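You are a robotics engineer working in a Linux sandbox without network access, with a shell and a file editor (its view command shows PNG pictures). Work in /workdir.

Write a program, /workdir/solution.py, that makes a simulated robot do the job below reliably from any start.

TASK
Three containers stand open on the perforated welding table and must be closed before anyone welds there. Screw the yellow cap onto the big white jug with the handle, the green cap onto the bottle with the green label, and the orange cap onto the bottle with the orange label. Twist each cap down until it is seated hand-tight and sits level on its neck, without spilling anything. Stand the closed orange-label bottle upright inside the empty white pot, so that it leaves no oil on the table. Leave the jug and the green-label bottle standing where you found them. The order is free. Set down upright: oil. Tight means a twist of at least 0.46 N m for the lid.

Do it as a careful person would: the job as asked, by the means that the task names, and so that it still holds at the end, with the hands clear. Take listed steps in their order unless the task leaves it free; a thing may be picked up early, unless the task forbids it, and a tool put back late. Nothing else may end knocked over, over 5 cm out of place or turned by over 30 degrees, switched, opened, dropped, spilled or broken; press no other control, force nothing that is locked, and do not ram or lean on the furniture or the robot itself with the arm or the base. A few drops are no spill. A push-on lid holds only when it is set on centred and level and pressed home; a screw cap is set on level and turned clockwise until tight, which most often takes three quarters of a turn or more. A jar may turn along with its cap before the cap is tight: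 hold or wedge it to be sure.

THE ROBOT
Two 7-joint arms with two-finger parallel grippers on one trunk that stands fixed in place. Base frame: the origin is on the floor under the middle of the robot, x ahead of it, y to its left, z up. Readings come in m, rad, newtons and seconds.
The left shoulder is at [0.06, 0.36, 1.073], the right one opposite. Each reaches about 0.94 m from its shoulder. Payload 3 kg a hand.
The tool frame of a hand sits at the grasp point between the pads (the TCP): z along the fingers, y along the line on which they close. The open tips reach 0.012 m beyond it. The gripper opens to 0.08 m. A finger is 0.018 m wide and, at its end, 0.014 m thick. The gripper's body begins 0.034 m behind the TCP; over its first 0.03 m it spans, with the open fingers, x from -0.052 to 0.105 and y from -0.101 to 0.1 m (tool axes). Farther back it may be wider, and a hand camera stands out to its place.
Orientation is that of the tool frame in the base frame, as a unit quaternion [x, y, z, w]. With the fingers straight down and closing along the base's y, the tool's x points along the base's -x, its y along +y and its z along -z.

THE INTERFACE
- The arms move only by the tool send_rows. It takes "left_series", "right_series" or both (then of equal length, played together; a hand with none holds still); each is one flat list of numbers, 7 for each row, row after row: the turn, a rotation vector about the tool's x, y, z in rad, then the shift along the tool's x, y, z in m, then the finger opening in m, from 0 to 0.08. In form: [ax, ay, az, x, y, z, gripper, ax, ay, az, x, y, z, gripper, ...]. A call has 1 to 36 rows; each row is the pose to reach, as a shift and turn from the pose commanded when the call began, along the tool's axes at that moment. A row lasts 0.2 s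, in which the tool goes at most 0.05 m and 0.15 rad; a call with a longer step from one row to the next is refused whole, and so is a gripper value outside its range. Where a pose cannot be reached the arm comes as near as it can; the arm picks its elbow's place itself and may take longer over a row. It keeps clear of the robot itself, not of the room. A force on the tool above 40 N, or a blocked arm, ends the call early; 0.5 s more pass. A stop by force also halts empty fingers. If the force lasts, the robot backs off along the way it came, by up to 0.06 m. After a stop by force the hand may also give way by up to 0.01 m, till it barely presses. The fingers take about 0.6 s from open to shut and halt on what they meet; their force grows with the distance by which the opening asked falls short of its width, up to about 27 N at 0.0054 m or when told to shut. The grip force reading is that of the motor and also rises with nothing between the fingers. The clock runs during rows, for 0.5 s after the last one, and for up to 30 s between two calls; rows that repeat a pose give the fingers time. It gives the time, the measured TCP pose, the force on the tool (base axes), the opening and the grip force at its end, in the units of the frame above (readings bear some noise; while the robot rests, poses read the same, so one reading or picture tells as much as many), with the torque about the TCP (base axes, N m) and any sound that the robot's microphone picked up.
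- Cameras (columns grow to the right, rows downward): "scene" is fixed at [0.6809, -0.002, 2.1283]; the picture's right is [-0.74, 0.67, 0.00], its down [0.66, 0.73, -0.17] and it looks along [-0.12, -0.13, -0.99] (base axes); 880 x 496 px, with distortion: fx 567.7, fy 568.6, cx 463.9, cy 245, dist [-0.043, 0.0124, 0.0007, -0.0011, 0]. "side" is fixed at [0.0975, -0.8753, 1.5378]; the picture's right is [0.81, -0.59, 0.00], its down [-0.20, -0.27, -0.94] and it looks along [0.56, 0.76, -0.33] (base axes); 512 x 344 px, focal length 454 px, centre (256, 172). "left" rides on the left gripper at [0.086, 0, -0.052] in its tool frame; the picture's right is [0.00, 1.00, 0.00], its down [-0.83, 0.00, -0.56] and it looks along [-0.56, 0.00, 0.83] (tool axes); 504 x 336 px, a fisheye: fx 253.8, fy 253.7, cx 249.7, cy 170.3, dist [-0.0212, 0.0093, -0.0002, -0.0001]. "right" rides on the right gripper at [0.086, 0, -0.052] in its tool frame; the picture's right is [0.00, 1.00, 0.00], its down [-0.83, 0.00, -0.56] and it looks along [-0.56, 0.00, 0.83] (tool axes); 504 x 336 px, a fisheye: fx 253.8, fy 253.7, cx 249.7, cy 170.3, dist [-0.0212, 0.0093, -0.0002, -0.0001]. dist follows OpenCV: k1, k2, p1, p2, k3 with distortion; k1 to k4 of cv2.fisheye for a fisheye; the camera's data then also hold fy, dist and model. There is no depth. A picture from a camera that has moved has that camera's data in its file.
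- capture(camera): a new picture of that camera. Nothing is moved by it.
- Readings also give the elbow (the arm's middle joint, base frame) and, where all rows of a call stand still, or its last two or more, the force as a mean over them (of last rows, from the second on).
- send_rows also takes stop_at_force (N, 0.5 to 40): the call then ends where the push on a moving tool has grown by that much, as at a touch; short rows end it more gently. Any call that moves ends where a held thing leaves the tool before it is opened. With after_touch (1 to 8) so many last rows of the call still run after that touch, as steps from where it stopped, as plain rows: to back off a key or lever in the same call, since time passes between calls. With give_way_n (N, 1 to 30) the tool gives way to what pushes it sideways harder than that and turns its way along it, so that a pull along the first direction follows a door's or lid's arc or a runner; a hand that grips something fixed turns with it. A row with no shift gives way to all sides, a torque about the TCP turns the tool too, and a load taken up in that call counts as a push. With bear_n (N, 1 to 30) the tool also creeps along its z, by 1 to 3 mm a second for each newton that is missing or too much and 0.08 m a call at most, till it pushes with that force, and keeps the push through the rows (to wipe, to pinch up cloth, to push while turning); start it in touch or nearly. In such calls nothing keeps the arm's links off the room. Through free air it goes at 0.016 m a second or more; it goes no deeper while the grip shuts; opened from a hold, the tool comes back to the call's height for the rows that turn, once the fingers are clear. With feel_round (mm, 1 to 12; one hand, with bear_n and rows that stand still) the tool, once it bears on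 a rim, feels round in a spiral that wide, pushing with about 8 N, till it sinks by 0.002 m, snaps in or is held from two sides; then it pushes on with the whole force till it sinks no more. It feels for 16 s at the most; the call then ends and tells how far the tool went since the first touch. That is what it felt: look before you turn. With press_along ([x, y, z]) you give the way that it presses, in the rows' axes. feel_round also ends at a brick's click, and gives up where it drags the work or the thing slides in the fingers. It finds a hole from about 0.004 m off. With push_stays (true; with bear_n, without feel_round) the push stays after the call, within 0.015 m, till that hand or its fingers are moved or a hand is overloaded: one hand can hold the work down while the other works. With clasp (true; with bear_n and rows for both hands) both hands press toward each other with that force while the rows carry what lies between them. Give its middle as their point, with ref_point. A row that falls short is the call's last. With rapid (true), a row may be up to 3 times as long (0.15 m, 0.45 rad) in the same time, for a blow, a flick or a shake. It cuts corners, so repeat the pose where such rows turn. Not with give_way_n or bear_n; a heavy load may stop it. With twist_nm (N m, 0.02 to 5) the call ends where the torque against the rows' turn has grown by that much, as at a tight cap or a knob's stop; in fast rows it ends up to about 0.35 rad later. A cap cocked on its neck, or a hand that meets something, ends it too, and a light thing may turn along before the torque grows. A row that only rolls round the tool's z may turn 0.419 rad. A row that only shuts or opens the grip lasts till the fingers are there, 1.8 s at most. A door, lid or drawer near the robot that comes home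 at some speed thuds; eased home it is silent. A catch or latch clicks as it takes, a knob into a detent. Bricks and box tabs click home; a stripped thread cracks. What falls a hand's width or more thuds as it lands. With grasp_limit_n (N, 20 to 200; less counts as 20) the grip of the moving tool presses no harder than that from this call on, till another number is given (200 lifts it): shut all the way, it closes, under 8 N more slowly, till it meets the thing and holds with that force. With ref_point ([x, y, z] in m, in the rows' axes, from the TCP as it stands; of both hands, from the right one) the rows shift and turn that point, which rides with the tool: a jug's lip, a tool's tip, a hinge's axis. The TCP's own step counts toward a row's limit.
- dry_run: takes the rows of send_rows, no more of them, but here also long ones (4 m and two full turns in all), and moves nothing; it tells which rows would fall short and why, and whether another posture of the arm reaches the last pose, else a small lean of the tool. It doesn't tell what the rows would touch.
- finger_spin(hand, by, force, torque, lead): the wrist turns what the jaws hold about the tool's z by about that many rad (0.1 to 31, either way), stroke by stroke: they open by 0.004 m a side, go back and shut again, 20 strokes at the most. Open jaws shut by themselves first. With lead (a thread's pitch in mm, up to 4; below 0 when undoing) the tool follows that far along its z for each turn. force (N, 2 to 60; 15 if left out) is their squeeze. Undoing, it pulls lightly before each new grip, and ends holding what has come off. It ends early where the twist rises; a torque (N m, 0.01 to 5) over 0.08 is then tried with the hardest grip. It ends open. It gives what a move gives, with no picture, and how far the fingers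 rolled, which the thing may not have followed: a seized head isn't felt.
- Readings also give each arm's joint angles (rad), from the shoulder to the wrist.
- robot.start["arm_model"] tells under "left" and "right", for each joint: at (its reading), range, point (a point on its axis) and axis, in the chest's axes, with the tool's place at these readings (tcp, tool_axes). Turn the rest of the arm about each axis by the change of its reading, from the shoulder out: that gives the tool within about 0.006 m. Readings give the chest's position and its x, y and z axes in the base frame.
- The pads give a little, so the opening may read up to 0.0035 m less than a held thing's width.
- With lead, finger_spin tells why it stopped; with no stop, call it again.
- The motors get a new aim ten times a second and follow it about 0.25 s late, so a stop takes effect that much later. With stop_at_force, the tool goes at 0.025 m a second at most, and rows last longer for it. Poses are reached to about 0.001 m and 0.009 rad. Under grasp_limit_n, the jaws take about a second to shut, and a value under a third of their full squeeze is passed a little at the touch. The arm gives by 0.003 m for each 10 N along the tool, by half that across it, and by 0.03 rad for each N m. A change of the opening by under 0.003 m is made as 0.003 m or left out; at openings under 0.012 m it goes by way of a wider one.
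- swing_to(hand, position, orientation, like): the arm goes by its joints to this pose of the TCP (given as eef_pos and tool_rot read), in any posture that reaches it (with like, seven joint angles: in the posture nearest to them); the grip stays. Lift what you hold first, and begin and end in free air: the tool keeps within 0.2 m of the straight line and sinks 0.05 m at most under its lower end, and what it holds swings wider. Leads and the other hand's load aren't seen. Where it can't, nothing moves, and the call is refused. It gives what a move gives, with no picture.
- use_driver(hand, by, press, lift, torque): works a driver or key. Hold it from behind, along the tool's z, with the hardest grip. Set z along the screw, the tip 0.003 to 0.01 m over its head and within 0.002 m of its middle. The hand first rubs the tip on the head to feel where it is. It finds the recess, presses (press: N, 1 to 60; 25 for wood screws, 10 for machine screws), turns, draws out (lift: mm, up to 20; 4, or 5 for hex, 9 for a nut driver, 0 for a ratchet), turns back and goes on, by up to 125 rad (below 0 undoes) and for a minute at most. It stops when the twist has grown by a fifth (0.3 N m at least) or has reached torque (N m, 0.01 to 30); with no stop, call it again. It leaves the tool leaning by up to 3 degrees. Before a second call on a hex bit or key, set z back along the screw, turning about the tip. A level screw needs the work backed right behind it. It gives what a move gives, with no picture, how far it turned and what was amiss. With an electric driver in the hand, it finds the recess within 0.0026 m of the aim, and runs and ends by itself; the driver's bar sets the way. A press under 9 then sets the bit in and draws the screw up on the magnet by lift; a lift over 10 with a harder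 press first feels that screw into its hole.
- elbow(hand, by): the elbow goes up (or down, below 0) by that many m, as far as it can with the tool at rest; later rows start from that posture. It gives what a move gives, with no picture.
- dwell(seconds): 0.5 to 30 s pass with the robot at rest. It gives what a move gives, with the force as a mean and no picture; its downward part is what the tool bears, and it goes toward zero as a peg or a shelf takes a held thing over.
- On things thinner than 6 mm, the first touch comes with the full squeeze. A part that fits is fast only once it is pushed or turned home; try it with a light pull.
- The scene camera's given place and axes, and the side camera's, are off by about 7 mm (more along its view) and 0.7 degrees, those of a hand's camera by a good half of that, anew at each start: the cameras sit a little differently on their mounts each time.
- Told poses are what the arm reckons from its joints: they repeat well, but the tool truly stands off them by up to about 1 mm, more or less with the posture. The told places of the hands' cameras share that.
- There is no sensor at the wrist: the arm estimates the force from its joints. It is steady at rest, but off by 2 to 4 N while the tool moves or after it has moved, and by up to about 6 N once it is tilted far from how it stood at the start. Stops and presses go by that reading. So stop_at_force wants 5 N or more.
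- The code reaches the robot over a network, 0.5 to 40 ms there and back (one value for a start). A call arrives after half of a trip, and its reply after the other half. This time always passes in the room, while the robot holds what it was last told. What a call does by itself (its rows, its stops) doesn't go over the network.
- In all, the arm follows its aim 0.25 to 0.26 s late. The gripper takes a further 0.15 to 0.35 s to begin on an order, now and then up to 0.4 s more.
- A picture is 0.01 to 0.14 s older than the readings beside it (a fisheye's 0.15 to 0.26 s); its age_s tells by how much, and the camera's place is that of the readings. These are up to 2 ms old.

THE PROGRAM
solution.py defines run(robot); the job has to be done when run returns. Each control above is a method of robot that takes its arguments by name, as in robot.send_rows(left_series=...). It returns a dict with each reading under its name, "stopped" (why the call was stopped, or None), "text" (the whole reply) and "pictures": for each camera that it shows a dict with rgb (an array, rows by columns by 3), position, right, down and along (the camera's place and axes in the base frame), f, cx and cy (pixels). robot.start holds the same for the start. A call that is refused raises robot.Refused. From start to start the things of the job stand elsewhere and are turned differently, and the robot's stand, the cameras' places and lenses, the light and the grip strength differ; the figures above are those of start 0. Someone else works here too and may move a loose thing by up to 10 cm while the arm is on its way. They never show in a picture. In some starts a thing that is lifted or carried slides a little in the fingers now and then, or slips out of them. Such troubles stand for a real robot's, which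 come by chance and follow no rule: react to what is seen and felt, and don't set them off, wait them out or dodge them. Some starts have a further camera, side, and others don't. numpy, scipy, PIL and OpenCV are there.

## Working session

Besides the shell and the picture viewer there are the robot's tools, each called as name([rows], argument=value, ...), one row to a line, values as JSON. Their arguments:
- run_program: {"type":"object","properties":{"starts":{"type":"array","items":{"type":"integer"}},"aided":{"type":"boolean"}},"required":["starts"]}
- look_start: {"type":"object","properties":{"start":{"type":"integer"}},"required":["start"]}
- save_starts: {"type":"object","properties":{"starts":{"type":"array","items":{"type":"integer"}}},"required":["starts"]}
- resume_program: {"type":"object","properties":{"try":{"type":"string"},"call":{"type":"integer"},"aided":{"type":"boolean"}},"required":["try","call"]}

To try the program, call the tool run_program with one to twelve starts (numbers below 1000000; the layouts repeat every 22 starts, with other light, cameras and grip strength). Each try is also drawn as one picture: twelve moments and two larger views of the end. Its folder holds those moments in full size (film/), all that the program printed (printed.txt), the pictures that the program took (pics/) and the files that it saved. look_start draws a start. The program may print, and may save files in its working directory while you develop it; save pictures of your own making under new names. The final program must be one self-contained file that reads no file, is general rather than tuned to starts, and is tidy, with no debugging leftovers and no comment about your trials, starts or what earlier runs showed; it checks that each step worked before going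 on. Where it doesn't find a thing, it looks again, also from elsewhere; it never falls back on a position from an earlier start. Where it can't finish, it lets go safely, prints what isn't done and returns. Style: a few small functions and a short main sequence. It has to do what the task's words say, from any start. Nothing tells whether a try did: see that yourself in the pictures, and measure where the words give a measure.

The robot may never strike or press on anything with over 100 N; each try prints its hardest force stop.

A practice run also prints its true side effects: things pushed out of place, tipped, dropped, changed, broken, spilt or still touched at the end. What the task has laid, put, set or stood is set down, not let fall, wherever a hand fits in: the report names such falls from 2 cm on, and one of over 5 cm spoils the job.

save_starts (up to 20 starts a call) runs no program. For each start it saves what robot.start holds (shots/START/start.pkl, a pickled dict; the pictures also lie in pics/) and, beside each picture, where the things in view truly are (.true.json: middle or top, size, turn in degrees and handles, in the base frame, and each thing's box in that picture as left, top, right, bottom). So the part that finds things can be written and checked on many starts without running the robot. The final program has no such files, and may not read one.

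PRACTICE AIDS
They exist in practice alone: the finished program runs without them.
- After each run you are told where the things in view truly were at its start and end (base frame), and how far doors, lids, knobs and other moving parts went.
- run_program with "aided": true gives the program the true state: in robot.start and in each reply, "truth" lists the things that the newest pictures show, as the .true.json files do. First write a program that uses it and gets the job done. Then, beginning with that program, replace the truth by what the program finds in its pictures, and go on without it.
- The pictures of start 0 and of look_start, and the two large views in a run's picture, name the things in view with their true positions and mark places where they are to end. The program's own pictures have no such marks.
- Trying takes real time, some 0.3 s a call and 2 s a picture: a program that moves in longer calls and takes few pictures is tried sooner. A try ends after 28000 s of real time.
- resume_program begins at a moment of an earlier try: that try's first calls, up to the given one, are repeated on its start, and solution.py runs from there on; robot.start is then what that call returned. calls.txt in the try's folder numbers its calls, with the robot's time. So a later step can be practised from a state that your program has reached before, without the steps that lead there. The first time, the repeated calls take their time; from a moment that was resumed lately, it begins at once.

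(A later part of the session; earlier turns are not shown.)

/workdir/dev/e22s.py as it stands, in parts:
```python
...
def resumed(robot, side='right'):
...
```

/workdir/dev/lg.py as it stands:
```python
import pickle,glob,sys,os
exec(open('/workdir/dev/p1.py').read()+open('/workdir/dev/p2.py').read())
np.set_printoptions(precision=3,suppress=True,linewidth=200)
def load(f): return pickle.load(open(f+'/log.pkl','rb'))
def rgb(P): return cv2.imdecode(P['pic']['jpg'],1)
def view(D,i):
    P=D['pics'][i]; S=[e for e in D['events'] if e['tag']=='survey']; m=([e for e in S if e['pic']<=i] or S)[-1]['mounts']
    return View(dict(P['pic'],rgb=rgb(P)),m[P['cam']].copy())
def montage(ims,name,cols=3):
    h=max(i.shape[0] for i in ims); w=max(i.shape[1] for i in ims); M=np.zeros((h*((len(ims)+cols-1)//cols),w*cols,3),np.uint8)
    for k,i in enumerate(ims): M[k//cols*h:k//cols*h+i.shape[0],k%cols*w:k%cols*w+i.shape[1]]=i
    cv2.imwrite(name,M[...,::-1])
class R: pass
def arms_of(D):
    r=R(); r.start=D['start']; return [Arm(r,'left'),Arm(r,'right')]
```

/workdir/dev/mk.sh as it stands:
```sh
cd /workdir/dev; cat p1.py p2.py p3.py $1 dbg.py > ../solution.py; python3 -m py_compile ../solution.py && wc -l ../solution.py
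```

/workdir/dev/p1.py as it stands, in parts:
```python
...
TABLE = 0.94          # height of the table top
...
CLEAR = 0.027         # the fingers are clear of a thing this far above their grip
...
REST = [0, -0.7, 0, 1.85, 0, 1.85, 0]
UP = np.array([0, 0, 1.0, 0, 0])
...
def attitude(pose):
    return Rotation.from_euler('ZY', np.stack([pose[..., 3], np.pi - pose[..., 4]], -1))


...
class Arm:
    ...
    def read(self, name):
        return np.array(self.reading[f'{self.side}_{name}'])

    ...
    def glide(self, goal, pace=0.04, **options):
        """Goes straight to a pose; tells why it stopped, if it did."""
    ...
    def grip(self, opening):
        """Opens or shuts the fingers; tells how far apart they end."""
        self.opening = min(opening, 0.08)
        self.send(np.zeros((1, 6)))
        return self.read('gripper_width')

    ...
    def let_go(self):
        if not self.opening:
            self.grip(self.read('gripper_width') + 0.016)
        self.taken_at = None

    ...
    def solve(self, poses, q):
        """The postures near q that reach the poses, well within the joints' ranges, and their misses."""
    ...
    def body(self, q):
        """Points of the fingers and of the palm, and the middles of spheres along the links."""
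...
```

View /tmp/m.png

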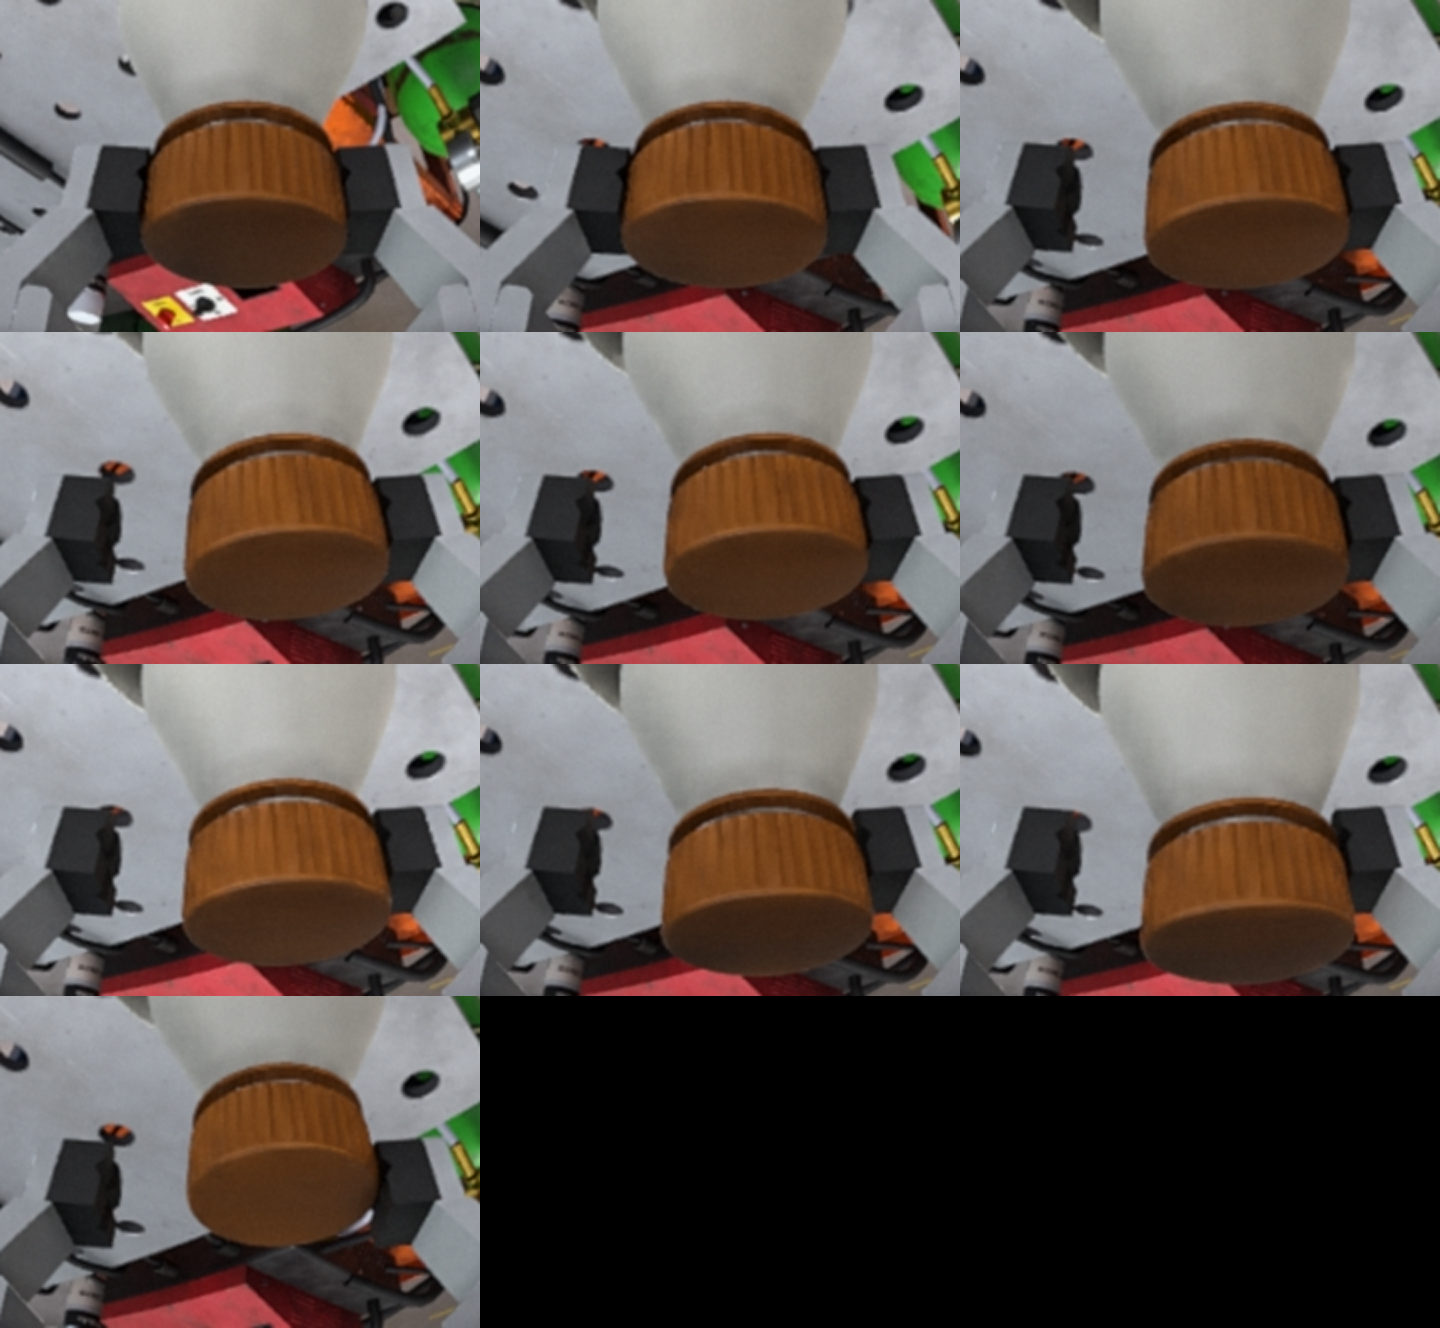

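```bash
cd /workdir; python3 - <<'E'
open('dev/e24.py','w').write(open('dev/e22s.py').read()+'''
def experiment(robot):
    arm, snap = resumed(robot)
    arm.opening = 0.058
    def where():
        T = robot.capture(camera='right')['truth']; PICS.pop()
        return np.array([t['centre'] for t in T if t['name'] == 'gear oil bottle'][0])
    rng = np.random.default_rng(0)
    c = where()
    for k in range(70):
        dz = [-0.004, -0.005, -0.003, -0.002, 0.001, -0.0045, -0.0035][k % 7]
        yaw = 0.873 if k < 7 else 0.873 + rng.uniform(-0.35, 0.35)
        take = np.array([c[0] + rng.normal(0, 0.0007), c[1] + rng.normal(0, 0.0007), TABLE + 0.178 + dz, yaw, 0])
        arm.opening = 0.058
        if k == 0: arm.glide(take + CLEAR * UP)
        arm.glide(take); w = arm.grip(0)
        arm.glide(take + 0.012 * UP); arm.glide(take - 0.0005 * UP)
        a = where(); arm.let_go(); c = where()
        moved = np.linalg.norm((c - a)[:2]) * 1000
        print(k, 'dz', dz, 'yaw %.0f' % np.degrees(yaw), 'w', w, 'moved %.0f' % moved, 'STUCK' if moved > 3 else '')
        if moved > 3:
            arm.glide(take - 0.005 * UP); arm.glide(take + 0.01 * UP); c = where(); print('  after dip', c)
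''')
E
sh dev/mk.sh e24.py
```

```text
1044 ../solution.py
```

resume_program(try="030_start125", call=317, aided=true)

```text
start 125: the program ran to its end; ended at 768 s after 498 calls; force stops 0; side effects: none; picture: runs/033_start125/film.png
truly, at the start (base frame, m): grease remover jug middle [0.637, -0.579, 1.074], turned -32.0 degrees; coolant concentrate bottle middle [0.643, -0.028, 1.039], turned 167.0 degrees; gear oil bottle middle [0.776, -0.019, 1.029], turned 114.0 degrees; drip pot top [0.496, 0.152, 0.944], turned -96.0 degrees
truly, at the end (base frame, m): grease remover jug middle [0.637, -0.579, 1.074], turned -32.0 degrees; coolant concentrate bottle middle [0.643, -0.028, 1.039], turned 167.0 degrees; gear oil bottle middle [0.629, -0.123, 1.029], turned 119.0 degrees; drip pot top [0.496, 0.152, 0.944], turned -96.0 degrees; lid middle [0.629, -0.123, 1.114], turned 18.0 degrees; lid middle [0.55, -0.05, 0.948], turned -90.0 degrees; tacked weld coupon middle [0.866, -0.048, 0.943], turned -90.0 degrees; steel plate middle [0.846, -0.278, 0.944], turned -86.0 degrees; drip pot middle [0.496, 0.152, 0.975], turned -96.0 degrees; welding magnet middle [1.008, -0.217, 0.948], turned -70.0 degrees; tig torch middle [0.884, 0.196, 0.952], turned -90.0 degrees
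ed 0 
7 dz -0.004 yaw 59 w 0.0371 moved 1 
8 dz -0.005 yaw 52 w 0.0374 moved 1 
9 dz -0.003 yaw 31 w 0.0374 moved 1 
10 dz -0.002 yaw 56 w 0.0374 moved 1 
11 dz 0.001 yaw 70 w 0.0367 moved 1 
12 dz -0.0045 yaw 56 w 0.0374 moved 1 
13 dz -0.0035 yaw 35 w 0.0374 moved 0 
14 dz -0.004 yaw 42 w 0.0374 moved 1 
15 dz -0.005 yaw 67 w 0.0371 moved 1 
16 dz -0.003 yaw 43 w 0.0374 moved 0 
17 dz -0.002 yaw 46 w 0.0374 moved 0 
18 dz 0.001 yaw 55 w 0.0367 moved 0 
19 dz -0.0045 yaw 62 w 0.0371 moved 1 
20 dz -0.0035 yaw 32 w 0.0374 moved 1 
21 dz -0.004 yaw 48 w 0.0374 moved 0 
22 dz -0.005 yaw 32 w 0.0371 moved 4 STUCK
  after dip [ 0.639 -0.131  1.029]
23 dz -0.003 yaw 34 w 0.0374 moved 0 
24 dz -0.002 yaw 57 w 0.0371 moved 0 
25 dz 0.001 yaw 45 w 0.0367 moved 1 
26 dz -0.0045 yaw 67 w 0.0371 moved 0 
27 dz -0.0035 yaw 50 w 0.0374 moved 1 
28 dz -0.004 yaw 70 w 0.0374 moved 1 
29 dz -0.005 yaw 60 w 0.0371 moved 0 
30 dz -0.003 yaw 61 w 0.0374 moved 1 
31 dz -0.002 yaw 58 w 0.0367 moved 1 
32 dz 0.001 yaw 59 w 0.0364 moved 0 
33 dz -0.0045 yaw 31 w 0.0374 moved 0 
34 dz -0.0035 yaw 68 w 0.0374 moved 0 
35 dz -0.004 yaw 66 w 0.0374 moved 0 
36 dz -0.005 yaw 39 w 0.0367 moved 0 
37 dz -0.003 yaw 41 w 0.0371 moved 1 
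38 dz -0.002 yaw 67 w 0.0374 moved 0 
39 dz 0.001 yaw 55 w 0.0367 moved 0 
40 dz -0.0045 yaw 31 w 0.0374 moved 0 
41 dz -0.0035 yaw 67 w 0.0374 moved 1 
42 dz -0.004 yaw 33 w 0.0374 moved 1 
43 dz -0.005 yaw 69 w 0.0371 moved 0 
44 dz -0.003 yaw 40 w 0.0374 moved 1 
45 dz -0.002 yaw 35 w 0.0374 moved 0 
46 dz 0.001 yaw 52 w 0.0367 moved 2 
47 dz -0.0045 yaw 42 w 0.0371 moved 1 
48 dz -0.0035 yaw 55 w 0.0374 moved 1 
49 dz -0.004 yaw 52 w 0.0374 moved 0 
50 dz -0.005 yaw 36 w 0.0371 moved 1 
51 dz -0.003 yaw 32 w 0.0374 moved 0 
52 dz -0.002 yaw 63 w 0.0374 moved 0 
53 dz 0.001 yaw 33 w 0.0367 moved 1 
54 dz -0.0045 yaw 58 w 0.0371 moved 5 STUCK
  after dip [ 0.635 -0.129  1.033]
55 dz -0.0035 yaw 65 w 0.0374 moved 2 
56 dz -0.004 yaw 47 w 0.0371 moved 0 
57 dz -0.005 yaw 61 w 0.0374 moved 1 
58 dz -0.003 yaw 65 w 0.0371 moved 0 
59 dz -0.002 yaw 44 w 0.0374 moved 0 
60 dz 0.001 yaw 37 w 0.0367 moved 1 
61 dz -0.0045 yaw 57 w 0.0374 moved 1 
62 dz -0.0035 yaw 60 w 0.0374 moved 1 
63 dz -0.004 yaw 36 w 0.0374 moved 0 
64 dz -0.005 yaw 37 w 0.0374 moved 1 
65 dz -0.003 yaw 52 w 0.0374 moved 1 
66 dz -0.002 yaw 51 w 0.0374 moved 1 
67 dz 0.001 yaw 69 w 0.0364 moved 1 
68 dz -0.0045 yaw 61 w 0.0374 moved 0 
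69 dz -0.0035 yaw 43 w 0.0374 moved 1 
t 768.4 cpu 4
```

```bash
cd /workdir; head -8 runs/033_start125/printed.txt; sed -e 's/range(70)/range(220)/' -e 's/dz = \[.*\]\[k % 7\]/dz = rng.uniform(0.0, 0.0025)/' -e 's/0.873 if k < 7 else 0.873 + rng.uniform(-0.35, 0.35)/0.873 + rng.uniform(-0.35, 0.35)/' -e "s/        print(k, 'dz'/        if moved > 2.2 or k % 40 == 0: print(k, 'dz'/" -e 's/c\[0\] + rng.normal(0, 0.0007), c\[1\] + rng.normal(0, 0.0007)/c[0] + rng.normal(0, 0.0007) + 0.05 * (0.637 - c[0]), c[1] + rng.normal(0, 0.0007) + 0.05 * (-0.135 - c[1])/' dev/e24.py > dev/e25.py; tail -22 dev/e25.py; sh dev/mk.sh e25.py; python3 dev/rep.py '030_*' stroke | cut -c1-200
```

```text
0 dz -0.004 yaw 50 w 0.0374 moved 0 
1 dz -0.005 yaw 50 w 0.0374 moved 1 
2 dz -0.003 yaw 50 w 0.0374 moved 0 
3 dz -0.002 yaw 50 w 0.0367 moved 0 
4 dz 0.001 yaw 50 w 0.0367 moved 0 
5 dz -0.0045 yaw 50 w 0.0374 moved 0 
6 dz -0.0035 yaw 50 w 0.0374 moved 0 
7 dz -0.004 yaw 59 w 0.0371 moved 1 

def experiment(robot):
    arm, snap = resumed(robot)
    arm.opening = 0.058
    def where():
        T = robot.capture(camera='right')['truth']; PICS.pop()
        return np.array([t['centre'] for t in T if t['name'] == 'gear oil bottle'][0])
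    rng = np.random.default_rng(0)
    c = where()
    for k in range(220):
        dz = rng.uniform(0.0, 0.0025)
        yaw = 0.873 + rng.uniform(-0.35, 0.35)
        take = np.array([c[0] + rng.normal(0, 0.0007) + 0.05 * (0.637 - c[0]), c[1] + rng.normal(0, 0.0007) + 0.05 * (-0.135 - c[1]), TABLE + 0.178 + dz, yaw, 0])
        arm.opening = 0.058
        if k == 0: arm.glide(take + CLEAR * UP)
        arm.glide(take); w = arm.grip(0)
        arm.glide(take + 0.012 * UP); arm.glide(take - 0.0005 * UP)
        a = where(); arm.let_go(); c = where()
        moved = np.linalg.norm((c - a)[:2]) * 1000
        if moved > 2.2 or k % 40 == 0: print(k, 'dz', dz, 'yaw %.0f' % np.degrees(yaw), 'w', w, 'moved %.0f' % moved, 'STUCK' if moved > 3 else '')
        if moved > 3:
            arm.glide(take - 0.005 * UP); arm.glide(take + 0.01 * UP); c = where(); print('  after dip', c)
1044 ../solution.py
== 030_start120 t 750.8 cpu 34
 110 c94 p11 stroke right idle 0.14 grip 29 dz -3.3 [ 7.2 -6.2 30.9] 21 mean -0.00 3 6 -3 9 9 -2 -10 -1 -1 5 1 3
 143 c127 p11 stroke right idle 0.14 grip 28 dz -2.9 [-1.7 -2.6 32.2] 47 mean -0.00 11 22 40 33 38 39 43 43 27 36 61 51
 308 c270 p25 stroke left idle -0.02 grip 29 dz -1.5 [-0.9  2.8  8.3] 25 mean 0.10 11 24 5 16 1 7 -12 2 10 -4 9 20
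 335 c296 p25 stroke left idle -0.02 grip 29 dz -0.4 [0.0 0.3 6.2] 44 mean 0.10 4 9 1 3 12 6 17 37 40 54 59 69
 514 c440 p39 stroke left idle 0.06 grip 29 dz -1.8 [-0.5  4.7  7.0] 21 mean -0.04 -2 -10 5 -13 -7 2 3 5 -6 -3 -3 -8
 542 c468 p39 stroke left idle 0.06 grip 29 dz -1.9 [-1.1  0.6  7.6] 42 mean -0.04 8 8 2 2 16 14 37 50 44 57 51 59
== 030_start121 t 643.0 cpu 27
 110 c94 p11 stroke right idle 0.10 grip 31 dz -1.8 [-1.7 -1.5 28.6] 21 mean 0.03 10 4 13 -1 0 7 8 5 -2 1 1 20
 138 c122 p11 stroke right idle 0.10 grip 31 dz -2.7 [ 0.8 -1.7 30.6] 42 mean 0.03 -1 -12 8 5 4 27 26 45 47 55 52 68
 286 c246 p25 stroke left idle 0.00 grip 31 dz -1.9 [ 1.4 -2.0  7.1] 21 mean -0.01 -1 -4 6 -3 -6 -0 -8 -6 -4 16 -0 -0
 315 c274 p25 stroke left idle 0.00 grip 31 dz -2.7 [ 0.3 -1.5  5.6] 42 mean -0.01 -1 8 8 -2 4 26 22 32 38 52 64 64
 520 c470 p40 stroke left idle 0.01 grip 30 dz -2.2 [ 1.1 -2.6  9.0] 21 mean 0.04 17 1 11 -6 -2 1 10 3 2 14 -5 -8
 552 c502 p40 stroke left idle 0.01 grip 30 dz -1.9 [-1.7  1.2  7.6] 46 mean 0.04 -1 14 -1 38 44 30 42 48 55 52 44 54
== 030_start122 t 631.5 cpu 25
 111 c95 p11 stroke right idle -0.01 grip 39 dz -3.4 [ 2.9 -2.9 30.8] 21 mean -0.02 -5 -2 -0 11 -0 6 2 -0 -0 -18 -9 -9
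 140 c125 p11 stroke right idle -0.01 grip 39 dz -1.9 [-4.9 -2.3 30.6] 44 mean -0.02 1 7 -5 12 36 28 48 23 19 67 45 66
 274 c241 p24 stroke right idle -0.01 grip 39 dz -1.0 [-4.3 -0.7  8.2] 21 mean -0.08 -8 -8 -10 -12 -19 -6 -11 -24 -1 9 -10 -3
 300 c267 p24 stroke right idle -0.01 grip 39 dz -0.9 [-1.9 -0.6  7.3] 40 mean -0.08 4 9 -12 -12 -2 -11 -9 20 46 51 58 63
 505 c436 p39 stroke left idle 0.16 grip 39 dz -1.9 [3.0 2.6 5.7] 21 mean -0.09 -1 0 -5 -10 -13 -11 -9 -3 -9 -18 -27 6
 534 c467 p39 stroke left idle 0.16 grip 39 dz -1.3 [2.6 0.3 8.2] 45 mean -0.09 -17 -5 1 25 24 31 42 48 52 57 54 65
== 030_start123 t 629.5 cpu 28
 108 c94 p11 stroke right idle 0.10 grip 32 dz -1.8 [-1.1 -0.6 30.7] 21 mean 0.02 6 7 0 -4 -1 -4 -10 3 7 10 7 0
 134 c121 p11 stroke right idle 0.10 grip 31 dz -2.0 [-1.3 -0.5 29.5] 41 mean 0.02 -2 1 0 6 8 12 28 35 40 51 59 63
 274 c251 p25 stroke right idle 0.10 grip 32 dz -1.9 [-1.9  0.5  9.6] 21 mean -0.03 -2 -1 -2 -3 1 -5 -8 -8 -8 -11 -8 -2
 300 c278 p25 stroke right idle 0.10 grip 32 dz -1.6 [ 0.3 -2.8  8.0] 41 mean -0.03 2 -1 -6 -10 -9 -5 5 22 36 48 59 65
 502 c459 p40 stroke left idle 0.07 grip 32 dz -1.2 [-1.3  4.0  7.6] 21 mean -0.02 4 -3 4 -5 6 -8 -10 -5 7 -6 -12 -8
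 531 c490 p40 stroke left idle 0.07 grip 32 dz -1.6 [0.4 2.3 7.4] 45 mean -0.02 -6 -5 7 32 26 38 39 42 40 56 55 60
== 030_start124 t 568.4 cpu 25
 106 c94 p11 stroke right idle 0.03 grip 36 dz -1.5 [ 1.7 -3.7 29.8] 21 mean -0.01 0 -5 9 2 -8 13 2 -2 2 -13 -7 -13
 133 c122 p11 stroke right idle 0.03 grip 37 dz -1.3 [-3.7  3.0 29.7] 42 mean -0.01 -3 1 10 1 -4 15 33 28 53 44 55 68
 268 c245 p24 stroke right idle -0.04 grip 37 dz -1.6 [-1.3 -2.4  8.0] 21 mean 0.07 11 6 15 2 -3 9 7 6 7 10 7 18
 295 c273 p24 stroke right idle -0.04 grip 37 dz -1.5 [-2.8 -3.0  8.5] 42 mean 0.07 0 -1 -1 8 15 25 34 39 40 56 67 71
 473 c425 p38 stroke left idle -0.03 grip 37 dz -1.8 [ 0.2 -1.7  8.5] 24 mean 0.09 4 -2 1 16 18 8 8 10 8 18 1 -2
 499 c451 p38 stroke left idle -0.03 grip 37 dz -1.3 [-2.1  1.1  8.1] 43 mean 0.09 10 1 -5 2 16 2 -0 16 40 56 60 66
== 030_start125 Setback: the left arm did not get through: None | Setback: the left arm did not get through: None | Setback: the left arm did not get through: None | Setback: the left arm did not get 
 113 c94 p11 stroke right idle -0.01 grip 32 dz -3.6 [ 6.0 -1.3 29.0] 21 mean 0.02 9 15 9 -4 -2 4 4 2 -1 5 8 -1
 141 c122 p11 stroke right idle -0.01 grip 32 dz -3.4 [ 3.8  0.0 29.4] 42 mean 0.02 -7 -2 12 10 -4 7 16 35 38 53 69 52
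 305 c264 p25 stroke right idle -0.05 grip 32 dz -1.4 [-1.4 -2.3  8.0] 21 mean 0.04 0 7 15 9 4 6 10 1 -10 2 0 4
 334 c293 p25 stroke right idle -0.05 grip 32 dz -0.2 [ 0.6 -2.3  7.8] 43 mean 0.04 6 25 11 6 2 -2 17 42 40 50 64 55
== 030_start126 t 607.9 cpu 26
 106 c94 p11 stroke right idle -0.14 grip 38 dz -2.6 [ 2.0 -2.9 29.3] 21 mean 0.08 10 13 10 13 19 10 9 5 -2 0 4 9
 134 c122 p11 stroke right idle -0.14 grip 38 dz -1.3 [ 4.7 -3.9 32.9] 42 mean 0.08 9 18 6 13 16 35 39 45 41 60 52 67
 295 c266 p25 stroke left idle -0.06 grip 38 dz -1.7 [1.1 1.4 8.7] 21 mean 0.01 1 -4 14 -5 1 -3 12 1 2 -0 3 -10
 322 c292 p25 stroke left idle -0.06 grip 38 dz -2.0 [0.6 1.0 7.0] 40 mean 0.01 -3 -0 -5 -7 -21 7 5 15 35 60 51 63
 507 c450 p40 stroke left idle -0.03 grip 38 dz -1.3 [-0.5  5.6  8.4] 21 mean -0.04 -3 -2 4 3 -8 -7 -7 18 -2 -7 -10 -8
 535 c478 p40 stroke left idle -0.03 grip 38 dz -1.4 [0.3 1.2 8.8] 42 mean -0.04 -2 1 -1 -9 1 11 43 47 38 51 54 64
== 030_start127 t 594.3 cpu 24
 112 c96 p11 stroke right idle -0.07 grip 29 dz -3.5 [ 7.6 -2.1 30.1] 22 mean -0.01 4 3 -0 1 1 -6 -7 -21 -3 13 6 9
 143 c127 p11 stroke right idle -0.07 grip 30 dz -3.2 [-1.3 -2.0 30.2] 46 mean -0.01 7 1 -0 19 46 40 54 54 47 51 62 65
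 280 c244 p24 stroke right idle -0.09 grip 30 dz -1.3 [2.2 0.6 6.6] 21 mean 0.02 -8 2 7 11 -3 18 5 10 -23 4 13 3
 306 c270 p24 stroke right idle -0.09 grip 30 dz -1.4 [3.5 0.8 9.1] 40 mean 0.02 15 2 8 -1 -2 5 -18 20 46 54 57 74
 495 c425 p39 stroke left idle -0.03 grip 30 dz -1.8 [-0.4  2.2  7.2] 21 mean 0.05 6 6 2 4 2 4 11 11 4 2 4 2
 523 c453 p39 stroke left idle -0.03 grip 30 dz -1.1 [0.7 2.2 7.9] 42 mean 0.05 2 -8 -0 6 -2 24 34 37 48 54 54 62
== 030_start128 t 580.1 cpu 25
 108 c95 p11 stroke right idle 0.00 grip 33 dz -2.9 [ 0.2  0.4 31.0] 21 mean 0.08 5 8 14 8 -0 11 13 3 5 7 5 10
 135 c121 p11 stroke right idle 0.00 grip 33 dz -1.8 [-0.6 -1.0 29.7] 40 mean 0.08 6 14 14 -1 12 6 13 13 36 54 60 61
 268 c237 p24 stroke right idle -0.01 grip 33 dz -2.5 [-2.1  1.2  8.5] 21 mean 0.01 8 2 -5 -4 6 9 -7 3 -5 -3 4 -4
 297 c266 p24 stroke right idle -0.01 grip 33 dz -1.5 [0.2 0.5 7.3] 43 mean 0.01 6 -0 -4 -5 22 22 33 44 36 55 65 51
 479 c410 p38 stroke left idle 0.12 grip 33 dz -1.7 [-3.6  2.6  8.7] 21 mean -0.03 -7 -9 -0 4 -9 -0 -2 -3 -1 -6 -7 3
 509 c440 p38 stroke left idle 0.12 grip 33 dz -0.3 [-1.4  0.9  7.1] 44 mean -0.03 2 5 -12 9 32 40 46 47 52 60 53 59
== 030_start129 t 605.4 cpu 25
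 117 c102 p12 stroke right idle -0.02 grip 35 dz -1.7 [-8.4  2.7 31.2] 21 mean 0.06 7 9 11 11 10 2 -4 9 -0 -1 5 6
 146 c130 p12 stroke right idle -0.02 grip 35 dz -2.3 [-3.7  0.8 27.2] 42 mean 0.06 11 17 9 9 8 22 24 42 53 52 57 67
 284 c246 p25 stroke right idle 0.07 grip 35 dz -0.9 [-2.2 -1.3  4.6] 21 mean -0.03 3 -3 -5 -2 -3 -3 -3 4 -6 -10 -10 0
 314 c276 p25 stroke right idle 0.07 grip 34 dz -2.3 [-2.4 -0.6  8.5] 44 mean -0.03 -3 0 -4 22 34 32 46 32 39 48 55 68
 504 c436 p40 stroke right idle 0.10 grip 36 dz -1.5 [-3.3 -1.0  8.8] 21 mean -0.03 -7 -6 -1 7 -4 -10 -8 6 -12 -1 -0 -7
 535 c467 p40 stroke right idle 0.10 grip 34 dz -2.4 [2.1 1.0 8.1] 45 mean -0.03 -6 -5 13 29 39 47 52 58 56 34 50 76
== 030_start130 t 570.8 cpu 24
 111 c95 p11 stroke right idle 0.20 grip 38 dz -2.2 [ 2.8 -3.4 31.0] 21 mean 0.05 1 7 4 8 -4 10 16 7 16 10 11 5
 140 c124 p11 stroke right idle 0.20 grip 38 dz -1.8 [ 2.0 -1.6 30.1] 43 mean 0.05 -4 11 -1 4 28 43 48 52 55 32 63 69
 274 c246 p24 stroke right idle 0.18 grip 38 dz -1.8 [ 0.3 -1.0  9.2] 21 mean 0.06 1 4 0 13 6 -2 11 2 13 1 5 6
 299 c271 p24 stroke right idle 0.18 grip 38 dz -1.7 [ 0.7 -0.7  8.0] 39 mean 0.06 9 17 1 -9 -3 5 11 15 43 48 63 58
 475 c419 p38 stroke left idle -0.06 grip 38 dz -1.7 [0.6 4.7 5.5] 21 mean 0.01 -0 -2 -4 6 -7 9 -4 -5 6 10 10 15
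 502 c447 p38 stroke left idle -0.06 grip 38 dz -1.1 [3.0 4.1 7.8] 42 mean 0.01 -10 7 1 -3 -4 30 19 26 45 49 59 63
== 030_start131 t 607.2 cpu 24
 119 c104 p12 stroke right idle 0.10 grip 37 dz -2.6 [ 4.1 -0.7 31.0] 22 mean 0.08 -0 14 7 -2 -3 4 8 10 18 9 14 6
 148 c133 p12 stroke right idle 0.10 grip 38 dz -1.9 [ 0.5 -6.1 29.0] 44 mean 0.08 11 10 1 12 23 12 48 37 27 61 57 52
 294 c258 p26 stroke right idle 0.12 grip 37 dz -2.3 [-0.5 -2.4  8.2] 21 mean -0.02 2 6 2 -16 -2 2 -8 -8 -12 -10 2 18
 322 c285 p26 stroke right idle 0.12 grip 37 dz -1.2 [ 0.2 -1.9  6.4] 41 mean -0.02 -4 8 -8 -11 4 6 36 34 30 48 64 74
 505 c438 p40 stroke right idle 0.09 grip 36 dz -0.9 [ 0.4 -2.1  6.2] 22 mean 0.04 7 -0 5 8 -1 4 9 -0 21 10 -3 19
 537 c471 p40 stroke right idle 0.09 grip 35 dz -2.0 [ 1.7 -0.3  7.4] 48 mean 0.04 -13 24 20 24 24 58 41 63 47 43 38 49
```

resume_program(try="030_start125", call=317, aided=true)

```text
start 125: the program ran to its end; ended at 1643 s after 1578 calls; force stops 0; side effects: none; picture: runs/034_start125/film.png
truly, at the start (base frame, m): grease remover jug middle [0.637, -0.579, 1.074], turned -32.0 degrees; coolant concentrate bottle middle [0.643, -0.028, 1.039], turned 167.0 degrees; gear oil bottle middle [0.776, -0.019, 1.029], turned 114.0 degrees; drip pot top [0.496, 0.152, 0.944], turned -96.0 degrees
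truly, at the end (base frame, m): grease remover jug middle [0.637, -0.579, 1.074], turned -32.0 degrees; coolant concentrate bottle middle [0.643, -0.028, 1.039], turned 167.0 degrees; gear oil bottle middle [0.65, -0.136, 1.029], turned 107.0 degrees; drip pot top [0.496, 0.152, 0.944], turned -96.0 degrees; lid middle [0.65, -0.136, 1.114], turned 5.0 degrees; lid middle [0.55, -0.05, 0.948], turned -90.0 degrees; tacked weld coupon middle [0.866, -0.048, 0.943], turned -90.0 degrees; steel plate middle [0.846, -0.278, 0.944], turned -86.0 degrees; drip pot middle [0.496, 0.152, 0.975], turned -96.0 degrees; welding magnet middle [1.008, -0.217, 0.948], turned -70.0 degrees; tig torch middle [0.884, 0.196, 0.952], turned -90.0 degrees
0 dz 0.0015924042183036358 yaw 41 w 0.0364 moved 1 
15 dz 0.0010113795995538206 yaw 38 w 0.0364 moved 2 
18 dz 0.00110094288678946 yaw 68 w 0.0367 moved 2 
20 dz 0.0013232804004919261 yaw 61 w 0.0364 moved 4 STUCK
  after dip [ 0.644 -0.133  1.029]
40 dz 0.002441155804840111 yaw 61 w 0.0364 moved 1 
56 dz 0.0004088585404912007 yaw 57 w 0.0367 moved 2 
71 dz 0.001919130674958684 yaw 53 w 0.0367 moved 6 STUCK
  after dip [ 0.657 -0.135  1.029]
75 dz 0.001778717060294395 yaw 53 w 0.0367 moved 2 
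80 dz 0.00021503109015250655 yaw 58 w 0.0367 moved 1 
81 dz 0.0016869966249181973 yaw 45 w 0.0367 moved 4 STUCK
  after dip [ 0.656 -0.139  1.029]
95 dz 0.002130130831156938 yaw 63 w 0.0364 moved 4 STUCK
  after dip [ 0.659 -0.142  1.029]
97 dz 0.0017281786986015116 yaw 67 w 0.0367 moved 3 STUCK
  after dip [ 0.655 -0.142  1.029]
108 dz 0.0011571695228231793 yaw 41 w 0.0367 moved 4 STUCK
  after dip [ 0.657 -0.144  1.029]
110 dz 0.0013280403080245657 yaw 64 w 0.0367 moved 5 STUCK
  after dip [ 0.66  -0.148  1.029]
111 dz 0.0006456860001938423 yaw 36 w 0.0364 moved 3 
115 dz 0.001972112889087095 yaw 54 w 0.0367 moved 2 
120 dz 0.0015935524480954536 yaw 57 w 0.0367 moved 0 
121 dz 0.0015597569548478358 yaw 54 w 0.0367 moved 3 
122 dz 0.0013643721975482165 yaw 55 w 0.0367 moved 9 STUCK
  after dip [ 0.667 -0.153  1.03 ]
136 dz 0.0011196459049718586 yaw 46 w 0.0367 moved 2 
140 dz 0.0013355775590093517 yaw 37 w 0.0367 moved 10 STUCK
  after dip [ 0.648 -0.137  1.029]
160 dz 0.000790554669191167 yaw 45 w 0.0367 moved 9 STUCK
  after dip [ 0.651 -0.137  1.029]
168 dz 0.0008295347966462593 yaw 40 w 0.0367 moved 2 
171 dz 0.0011338097225523378 yaw 64 w 0.0367 moved 2 
187 dz 0.0008147085203184637 yaw 59 w 0.0367 moved 2 
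198 dz 0.0004847948696706367 yaw 58 w 0.0364 moved 2 
200 dz 0.00045346947097090335 yaw 49 w 0.0367 moved 0 
214 dz 0.0011284668376338404 yaw 62 w 0.0367 moved 3 STUCK
  after dip [ 0.644 -0.137  1.029]
218 dz 0.0014432964631120669 yaw 51 w 0.0367 moved 3 STUCK
  after dip [ 0.648 -0.135  1.029]
t 1642.8 cpu 13
```

```bash
cd /workdir; cat > /tmp/a.py <<'E'
exec(open('/workdir/dev/lg.py').read())
D=load('/workdir/runs/032_start125')
montage([cv2.resize(np.clip(rgb(D['pics'][i])[225:305,x:x+70].astype(float)*2.5,0,255).astype(np.uint8),None,fx=8,fy=8,interpolation=cv2.INTER_CUBIC) for i,x in ((2,140),(9,285))],'/tmp/m.png',2)
# shifts of a bottle between setting the cap on and the next sight
out=[]
for f in sorted(glob.glob('/workdir/runs/0[23]*/log.pkl')):
    D=load(os.path.dirname(f)); E=[e for e in D['events'] if e['tag'] in('sight','lowered')]
    for a,b in zip(E,E[1:]):
        if a['tag']=='lowered' and 'cap' in a['name'] and abs(a['high'])<0.003 and b['tag']=='sight' and 'cap' not in b['name']:
            out.append((round(1000*np.linalg.norm(b['fit']['place']-b['was']),1),round(b['fit']['share'],2),f[14:26],b['name'][:6]))
print(len(out),sorted(out)[-12:])
E
python3 /tmp/a.py
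```

```text
Traceback (most recent call last):
  File "/tmp/a.py", line 7, in <module>
    D=load(os.path.dirname(f)); E=[e for e in D['events'] if e['tag'] in('sight','lowered')]
                                              ~^^^^^^^^^^
KeyError: 'events'
```

View /tmp/m.png

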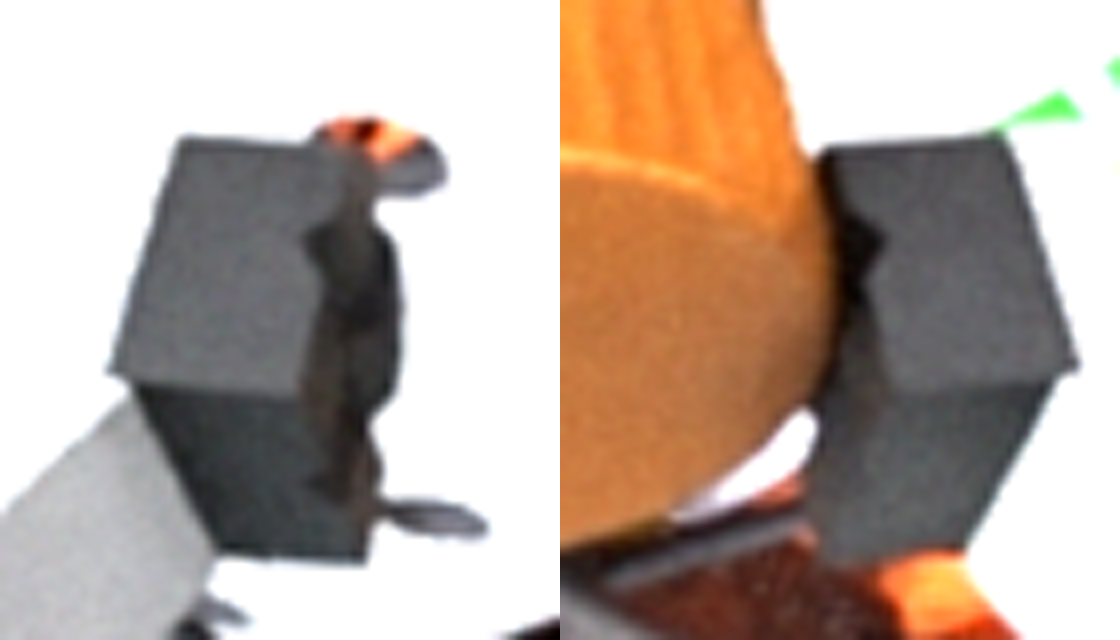

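```bash
cd /workdir; cat > /tmp/a.py <<'E'
exec(open('/workdir/dev/lg.py').read())
out=[]; pots=[]
for f in sorted(glob.glob('/workdir/runs/0[23]*/log.pkl')):
    D=load(os.path.dirname(f))
    if 'events' not in D: continue
    E=[e for e in D['events'] if e['tag'] in('sight','lowered')]
    for a,b in zip(E,E[1:]):
        if a['tag']=='lowered' and 'cap' in a['name'] and abs(a['high'])<0.003 and b['tag']=='sight' and 'cap' not in b['name'] and 'fit' in b:
            out.append((round(1000*float(np.linalg.norm(b['fit']['place']-b['was'])),1),round(float(b['fit']['share']),2),f[14:26],b['name'][:6]))
    S=[e for e in D['events'] if e['tag']=='survey']
    if S and S[-1]['places'].get('pot') is not None and S[-1]['places'].get('orange-label bottle') is not None:
        d=np.linalg.norm(S[-1]['places']['pot']-S[-1]['places']['orange-label bottle'])
        if d<0.04: pots.append(round(1000*float(d),1))
print(len(out),sorted(out)[-12:]); print(sorted(out,key=lambda o:o[1])[:8]); print(len(pots),sorted(pots))
E
python3 /tmp/a.py
```

```text
80 [(3.1, 0.9, '026_start75/', 'green-'), (3.4, 0.93, '026_start67/', 'orange'), (3.4, 0.94, '030_start122', 'jug'), (3.5, 0.87, '030_start120', 'jug'), (3.6, 0.83, '026_start75/', 'jug'), (3.6, 0.92, '026_start75/', 'orange'), (3.6, 0.93, '026_start71/', 'green-'), (3.8, 0.91, '026_start76/', 'orange'), (4.0, 0.94, '030_start131', 'orange'), (4.2, 0.8, '026_start76/', 'jug'), (4.3, 0.89, '026_start66/', 'green-'), (4.5, 0.91, '030_start128', 'green-')]
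[(1.2, 0.75, '026_start70/', 'jug'), (2.4, 0.76, '026_start73/', 'jug'), (2.8, 0.77, '026_start71/', 'jug'), (2.3, 0.77, '030_start126', 'jug'), (1.7, 0.78, '030_start131', 'jug'), (0.7, 0.79, '030_start124', 'jug'), (1.4, 0.8, '026_start69/', 'jug'), (4.2, 0.8, '026_start76/', 'jug')]
25 [0.3, 0.5, 0.9, 0.9, 1.2, 1.3, 1.3, 1.4, 1.4, 1.5, 1.6, 1.9, 1.9, 2.5, 2.6, 2.8, 2.9, 3.0, 3.2, 3.5, 3.9, 4.1, 4.2, 4.4, 6.7]
```

```bash
cd /workdir; cat > /tmp/a.py <<'E'
exec(open('/workdir/dev/lg.py').read())
D=load('/workdir/runs/030_start125'); arms=arms_of(D); Arm.can_follow=lambda s,p:True
arm=arms[0]
def check(poses):
    q=arm.solve(arm.home[None],np.array([REST],float))[0]; last=arm.home
    for p in np.array(poses):
        for x in np.linspace(last,p,10): q,m=arm.solve(x[None],q)
        f,pa,l=arm.body(q)
        print(p,'miss %.4f'%m[0],q[0].round(2),'low',min(f[0,:,2].min(),pa[0,:,2].min()).round(3),'cam',(p[:3]+attitude(p).apply([0.086,0,-0.052])).round(2),'looks at',(lambda c,d:(c+d*(TABLE-c[2])/d[2])[:2].round(2))(p[:3]+attitude(p).apply([0.086,0,-0.052]),attitude(p).apply([-0.56,0,0.83]))); last=p
    print()
check([arm.home,[0.54, 0.44, 1.39, -1.4, -0.3], [0.58, 0.26, 1.36, -0.2, -0.1], [0.56, 0.02, 1.33, 1.2, -0.45]])
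check([[0.66, 0.46, 1.36, -0.8, -0.3], [0.66, 0.1, 1.35, -0.5, -0.2], [0.48, 0.14, 1.36, -0.1, -0.35]])
check([[0.58, 0.5, 1.33, -0.6, -0.2], [0.58, 0.14, 1.33, -0.6, -0.1], [0.48, 0.14, 1.36, -0.1, -0.35]])
check([[0.56, 0.54, 1.33, -0.7, -0.2], [0.6, 0.14, 1.32, -0.6, -0.1], [0.48, 0.16, 1.36, 0.3, -0.3]])
P=np.array([[t for t in pickle.load(open(f,'rb'))['events'] if t['tag']=='survey'][0]['places'][n][:2] for n in('jug','pot','orange-label bottle','green-label bottle','yellow cap','green cap','orange cap')] for f in glob.glob('/workdir/runs/030*/log.pkl')])
print(P.min(0),P.max(0))
E
python3 /tmp/a.py
```

```text
  File "/tmp/a.py", line 15
    P=np.array([[t for t in pickle.load(open(f,'rb'))['events'] if t['tag']=='survey'][0]['places'][n][:2] for n in('jug','pot','orange-label bottle','green-label bottle','yellow cap','green cap','orange cap')] for f in glob.glob('/workdir/runs/030*/log.pkl')])
                                                                                                                                                                                                                                                                   ^
SyntaxError: closing parenthesis ']' does not match opening parenthesis '('
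```

```bash
cd /workdir; sed -i 's/^P=np.array(\[\[t for t/P=np.array([[[t for t/' /tmp/a.py; python3 /tmp/a.py
```

```text
[ 0.36  0.33  1.4  -0.35  0.12] miss 0.0000 [ 0.12 -0.67 -0.02  1.85  0.02  1.85 -0.24] low 1.387 cam [0.27 0.36 1.44] looks at [0.68 0.21]
[ 0.54  0.44  1.39 -1.4  -0.3 ] miss 0.0000 [ 0.25 -0.06 -0.25  1.32 -0.33  1.91 -1.51] low 1.376 cam [0.53 0.51 1.47] looks at [0.56 0.35]
[ 0.58  0.26  1.36 -0.2  -0.1 ] miss 0.0000 [ 0.36  0.14 -0.2   1.11  0.03  1.99 -0.03] low 1.347 cam [0.5  0.28 1.42] looks at [0.75 0.22]
[ 0.56  0.02  1.33  1.2  -0.45] miss 0.0000 [ 0.59  0.18 -0.18  1.23  0.48  1.69  1.69] low 1.315 cam [ 0.54 -0.03  1.41] looks at [0.56 0.03]

[ 0.66  0.46  1.36 -0.8  -0.3 ] miss 0.3190 [ 0.04  0.54 -0.29  0.75 -0.12  2.34 -1.08] low 1.25 cam [0.61 0.51 1.44] looks at [0.72 0.4 ]
[ 0.66  0.1   1.35 -0.5  -0.2 ] miss 0.6821 [ 0.12  0.83  0.77  0.82 -0.75  2.47  0.03] low 1.117 cam [0.6  0.14 1.42] looks at [0.77 0.04]
[ 0.48  0.14  1.36 -0.1  -0.35] miss 0.0000 [ 0.47  0.13 -0.06  1.09  0.14  2.24  0.38] low 1.346 cam [0.42 0.15 1.44] looks at [0.54 0.13]

[ 0.58  0.5   1.33 -0.6  -0.2 ] miss 0.0000 [ 0.06  0.14 -0.3   1.2  -0.11  1.94 -0.87] low 1.316 cam [0.52 0.54 1.4 ] looks at [0.68 0.43]
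[ 0.58  0.14  1.33 -0.6  -0.1 ] miss 0.0000 [ 0.42  0.22 -0.01  1.09 -0.02  1.94 -0.2 ] low 1.317 cam [0.51 0.19 1.39] looks at [0.71 0.05]
[ 0.48  0.14  1.36 -0.1  -0.35] miss 0.0000 [ 0.45  0.13 -0.03  1.09  0.14  2.24  0.38] low 1.346 cam [0.42 0.15 1.44] looks at [0.54 0.13]

[ 0.56  0.54  1.33 -0.7  -0.2 ] miss 0.0000 [ 0.07  0.08 -0.37  1.28 -0.14  1.89 -1.04] low 1.316 cam [0.5  0.59 1.4 ] looks at [0.65 0.47]
[ 0.6   0.14  1.32 -0.6  -0.1 ] miss 0.0000 [ 0.44  0.28 -0.06  1.02 -0.01  1.94 -0.22] low 1.307 cam [0.53 0.19 1.38] looks at [0.73 0.05]
[ 0.48  0.16  1.36  0.3  -0.3 ] miss 0.0000 [ 0.46 -0.   -0.12  1.29  0.21  2.09  0.73] low 1.346 cam [0.42 0.14 1.44] looks at [0.56 0.18]

[[ 0.497 -0.578]
 [ 0.489  0.154]
 [ 0.56  -0.114]
 [ 0.384 -0.027]
 [ 0.44  -0.292]
 [ 0.45  -0.05 ]
 [ 0.45  -0.171]] [[ 0.74  -0.254]
 [ 0.811  0.441]
 [ 0.812  0.064]
 [ 0.796  0.281]
 [ 0.64  -0.139]
 [ 0.65   0.101]
 [ 0.65  -0.019]]
```

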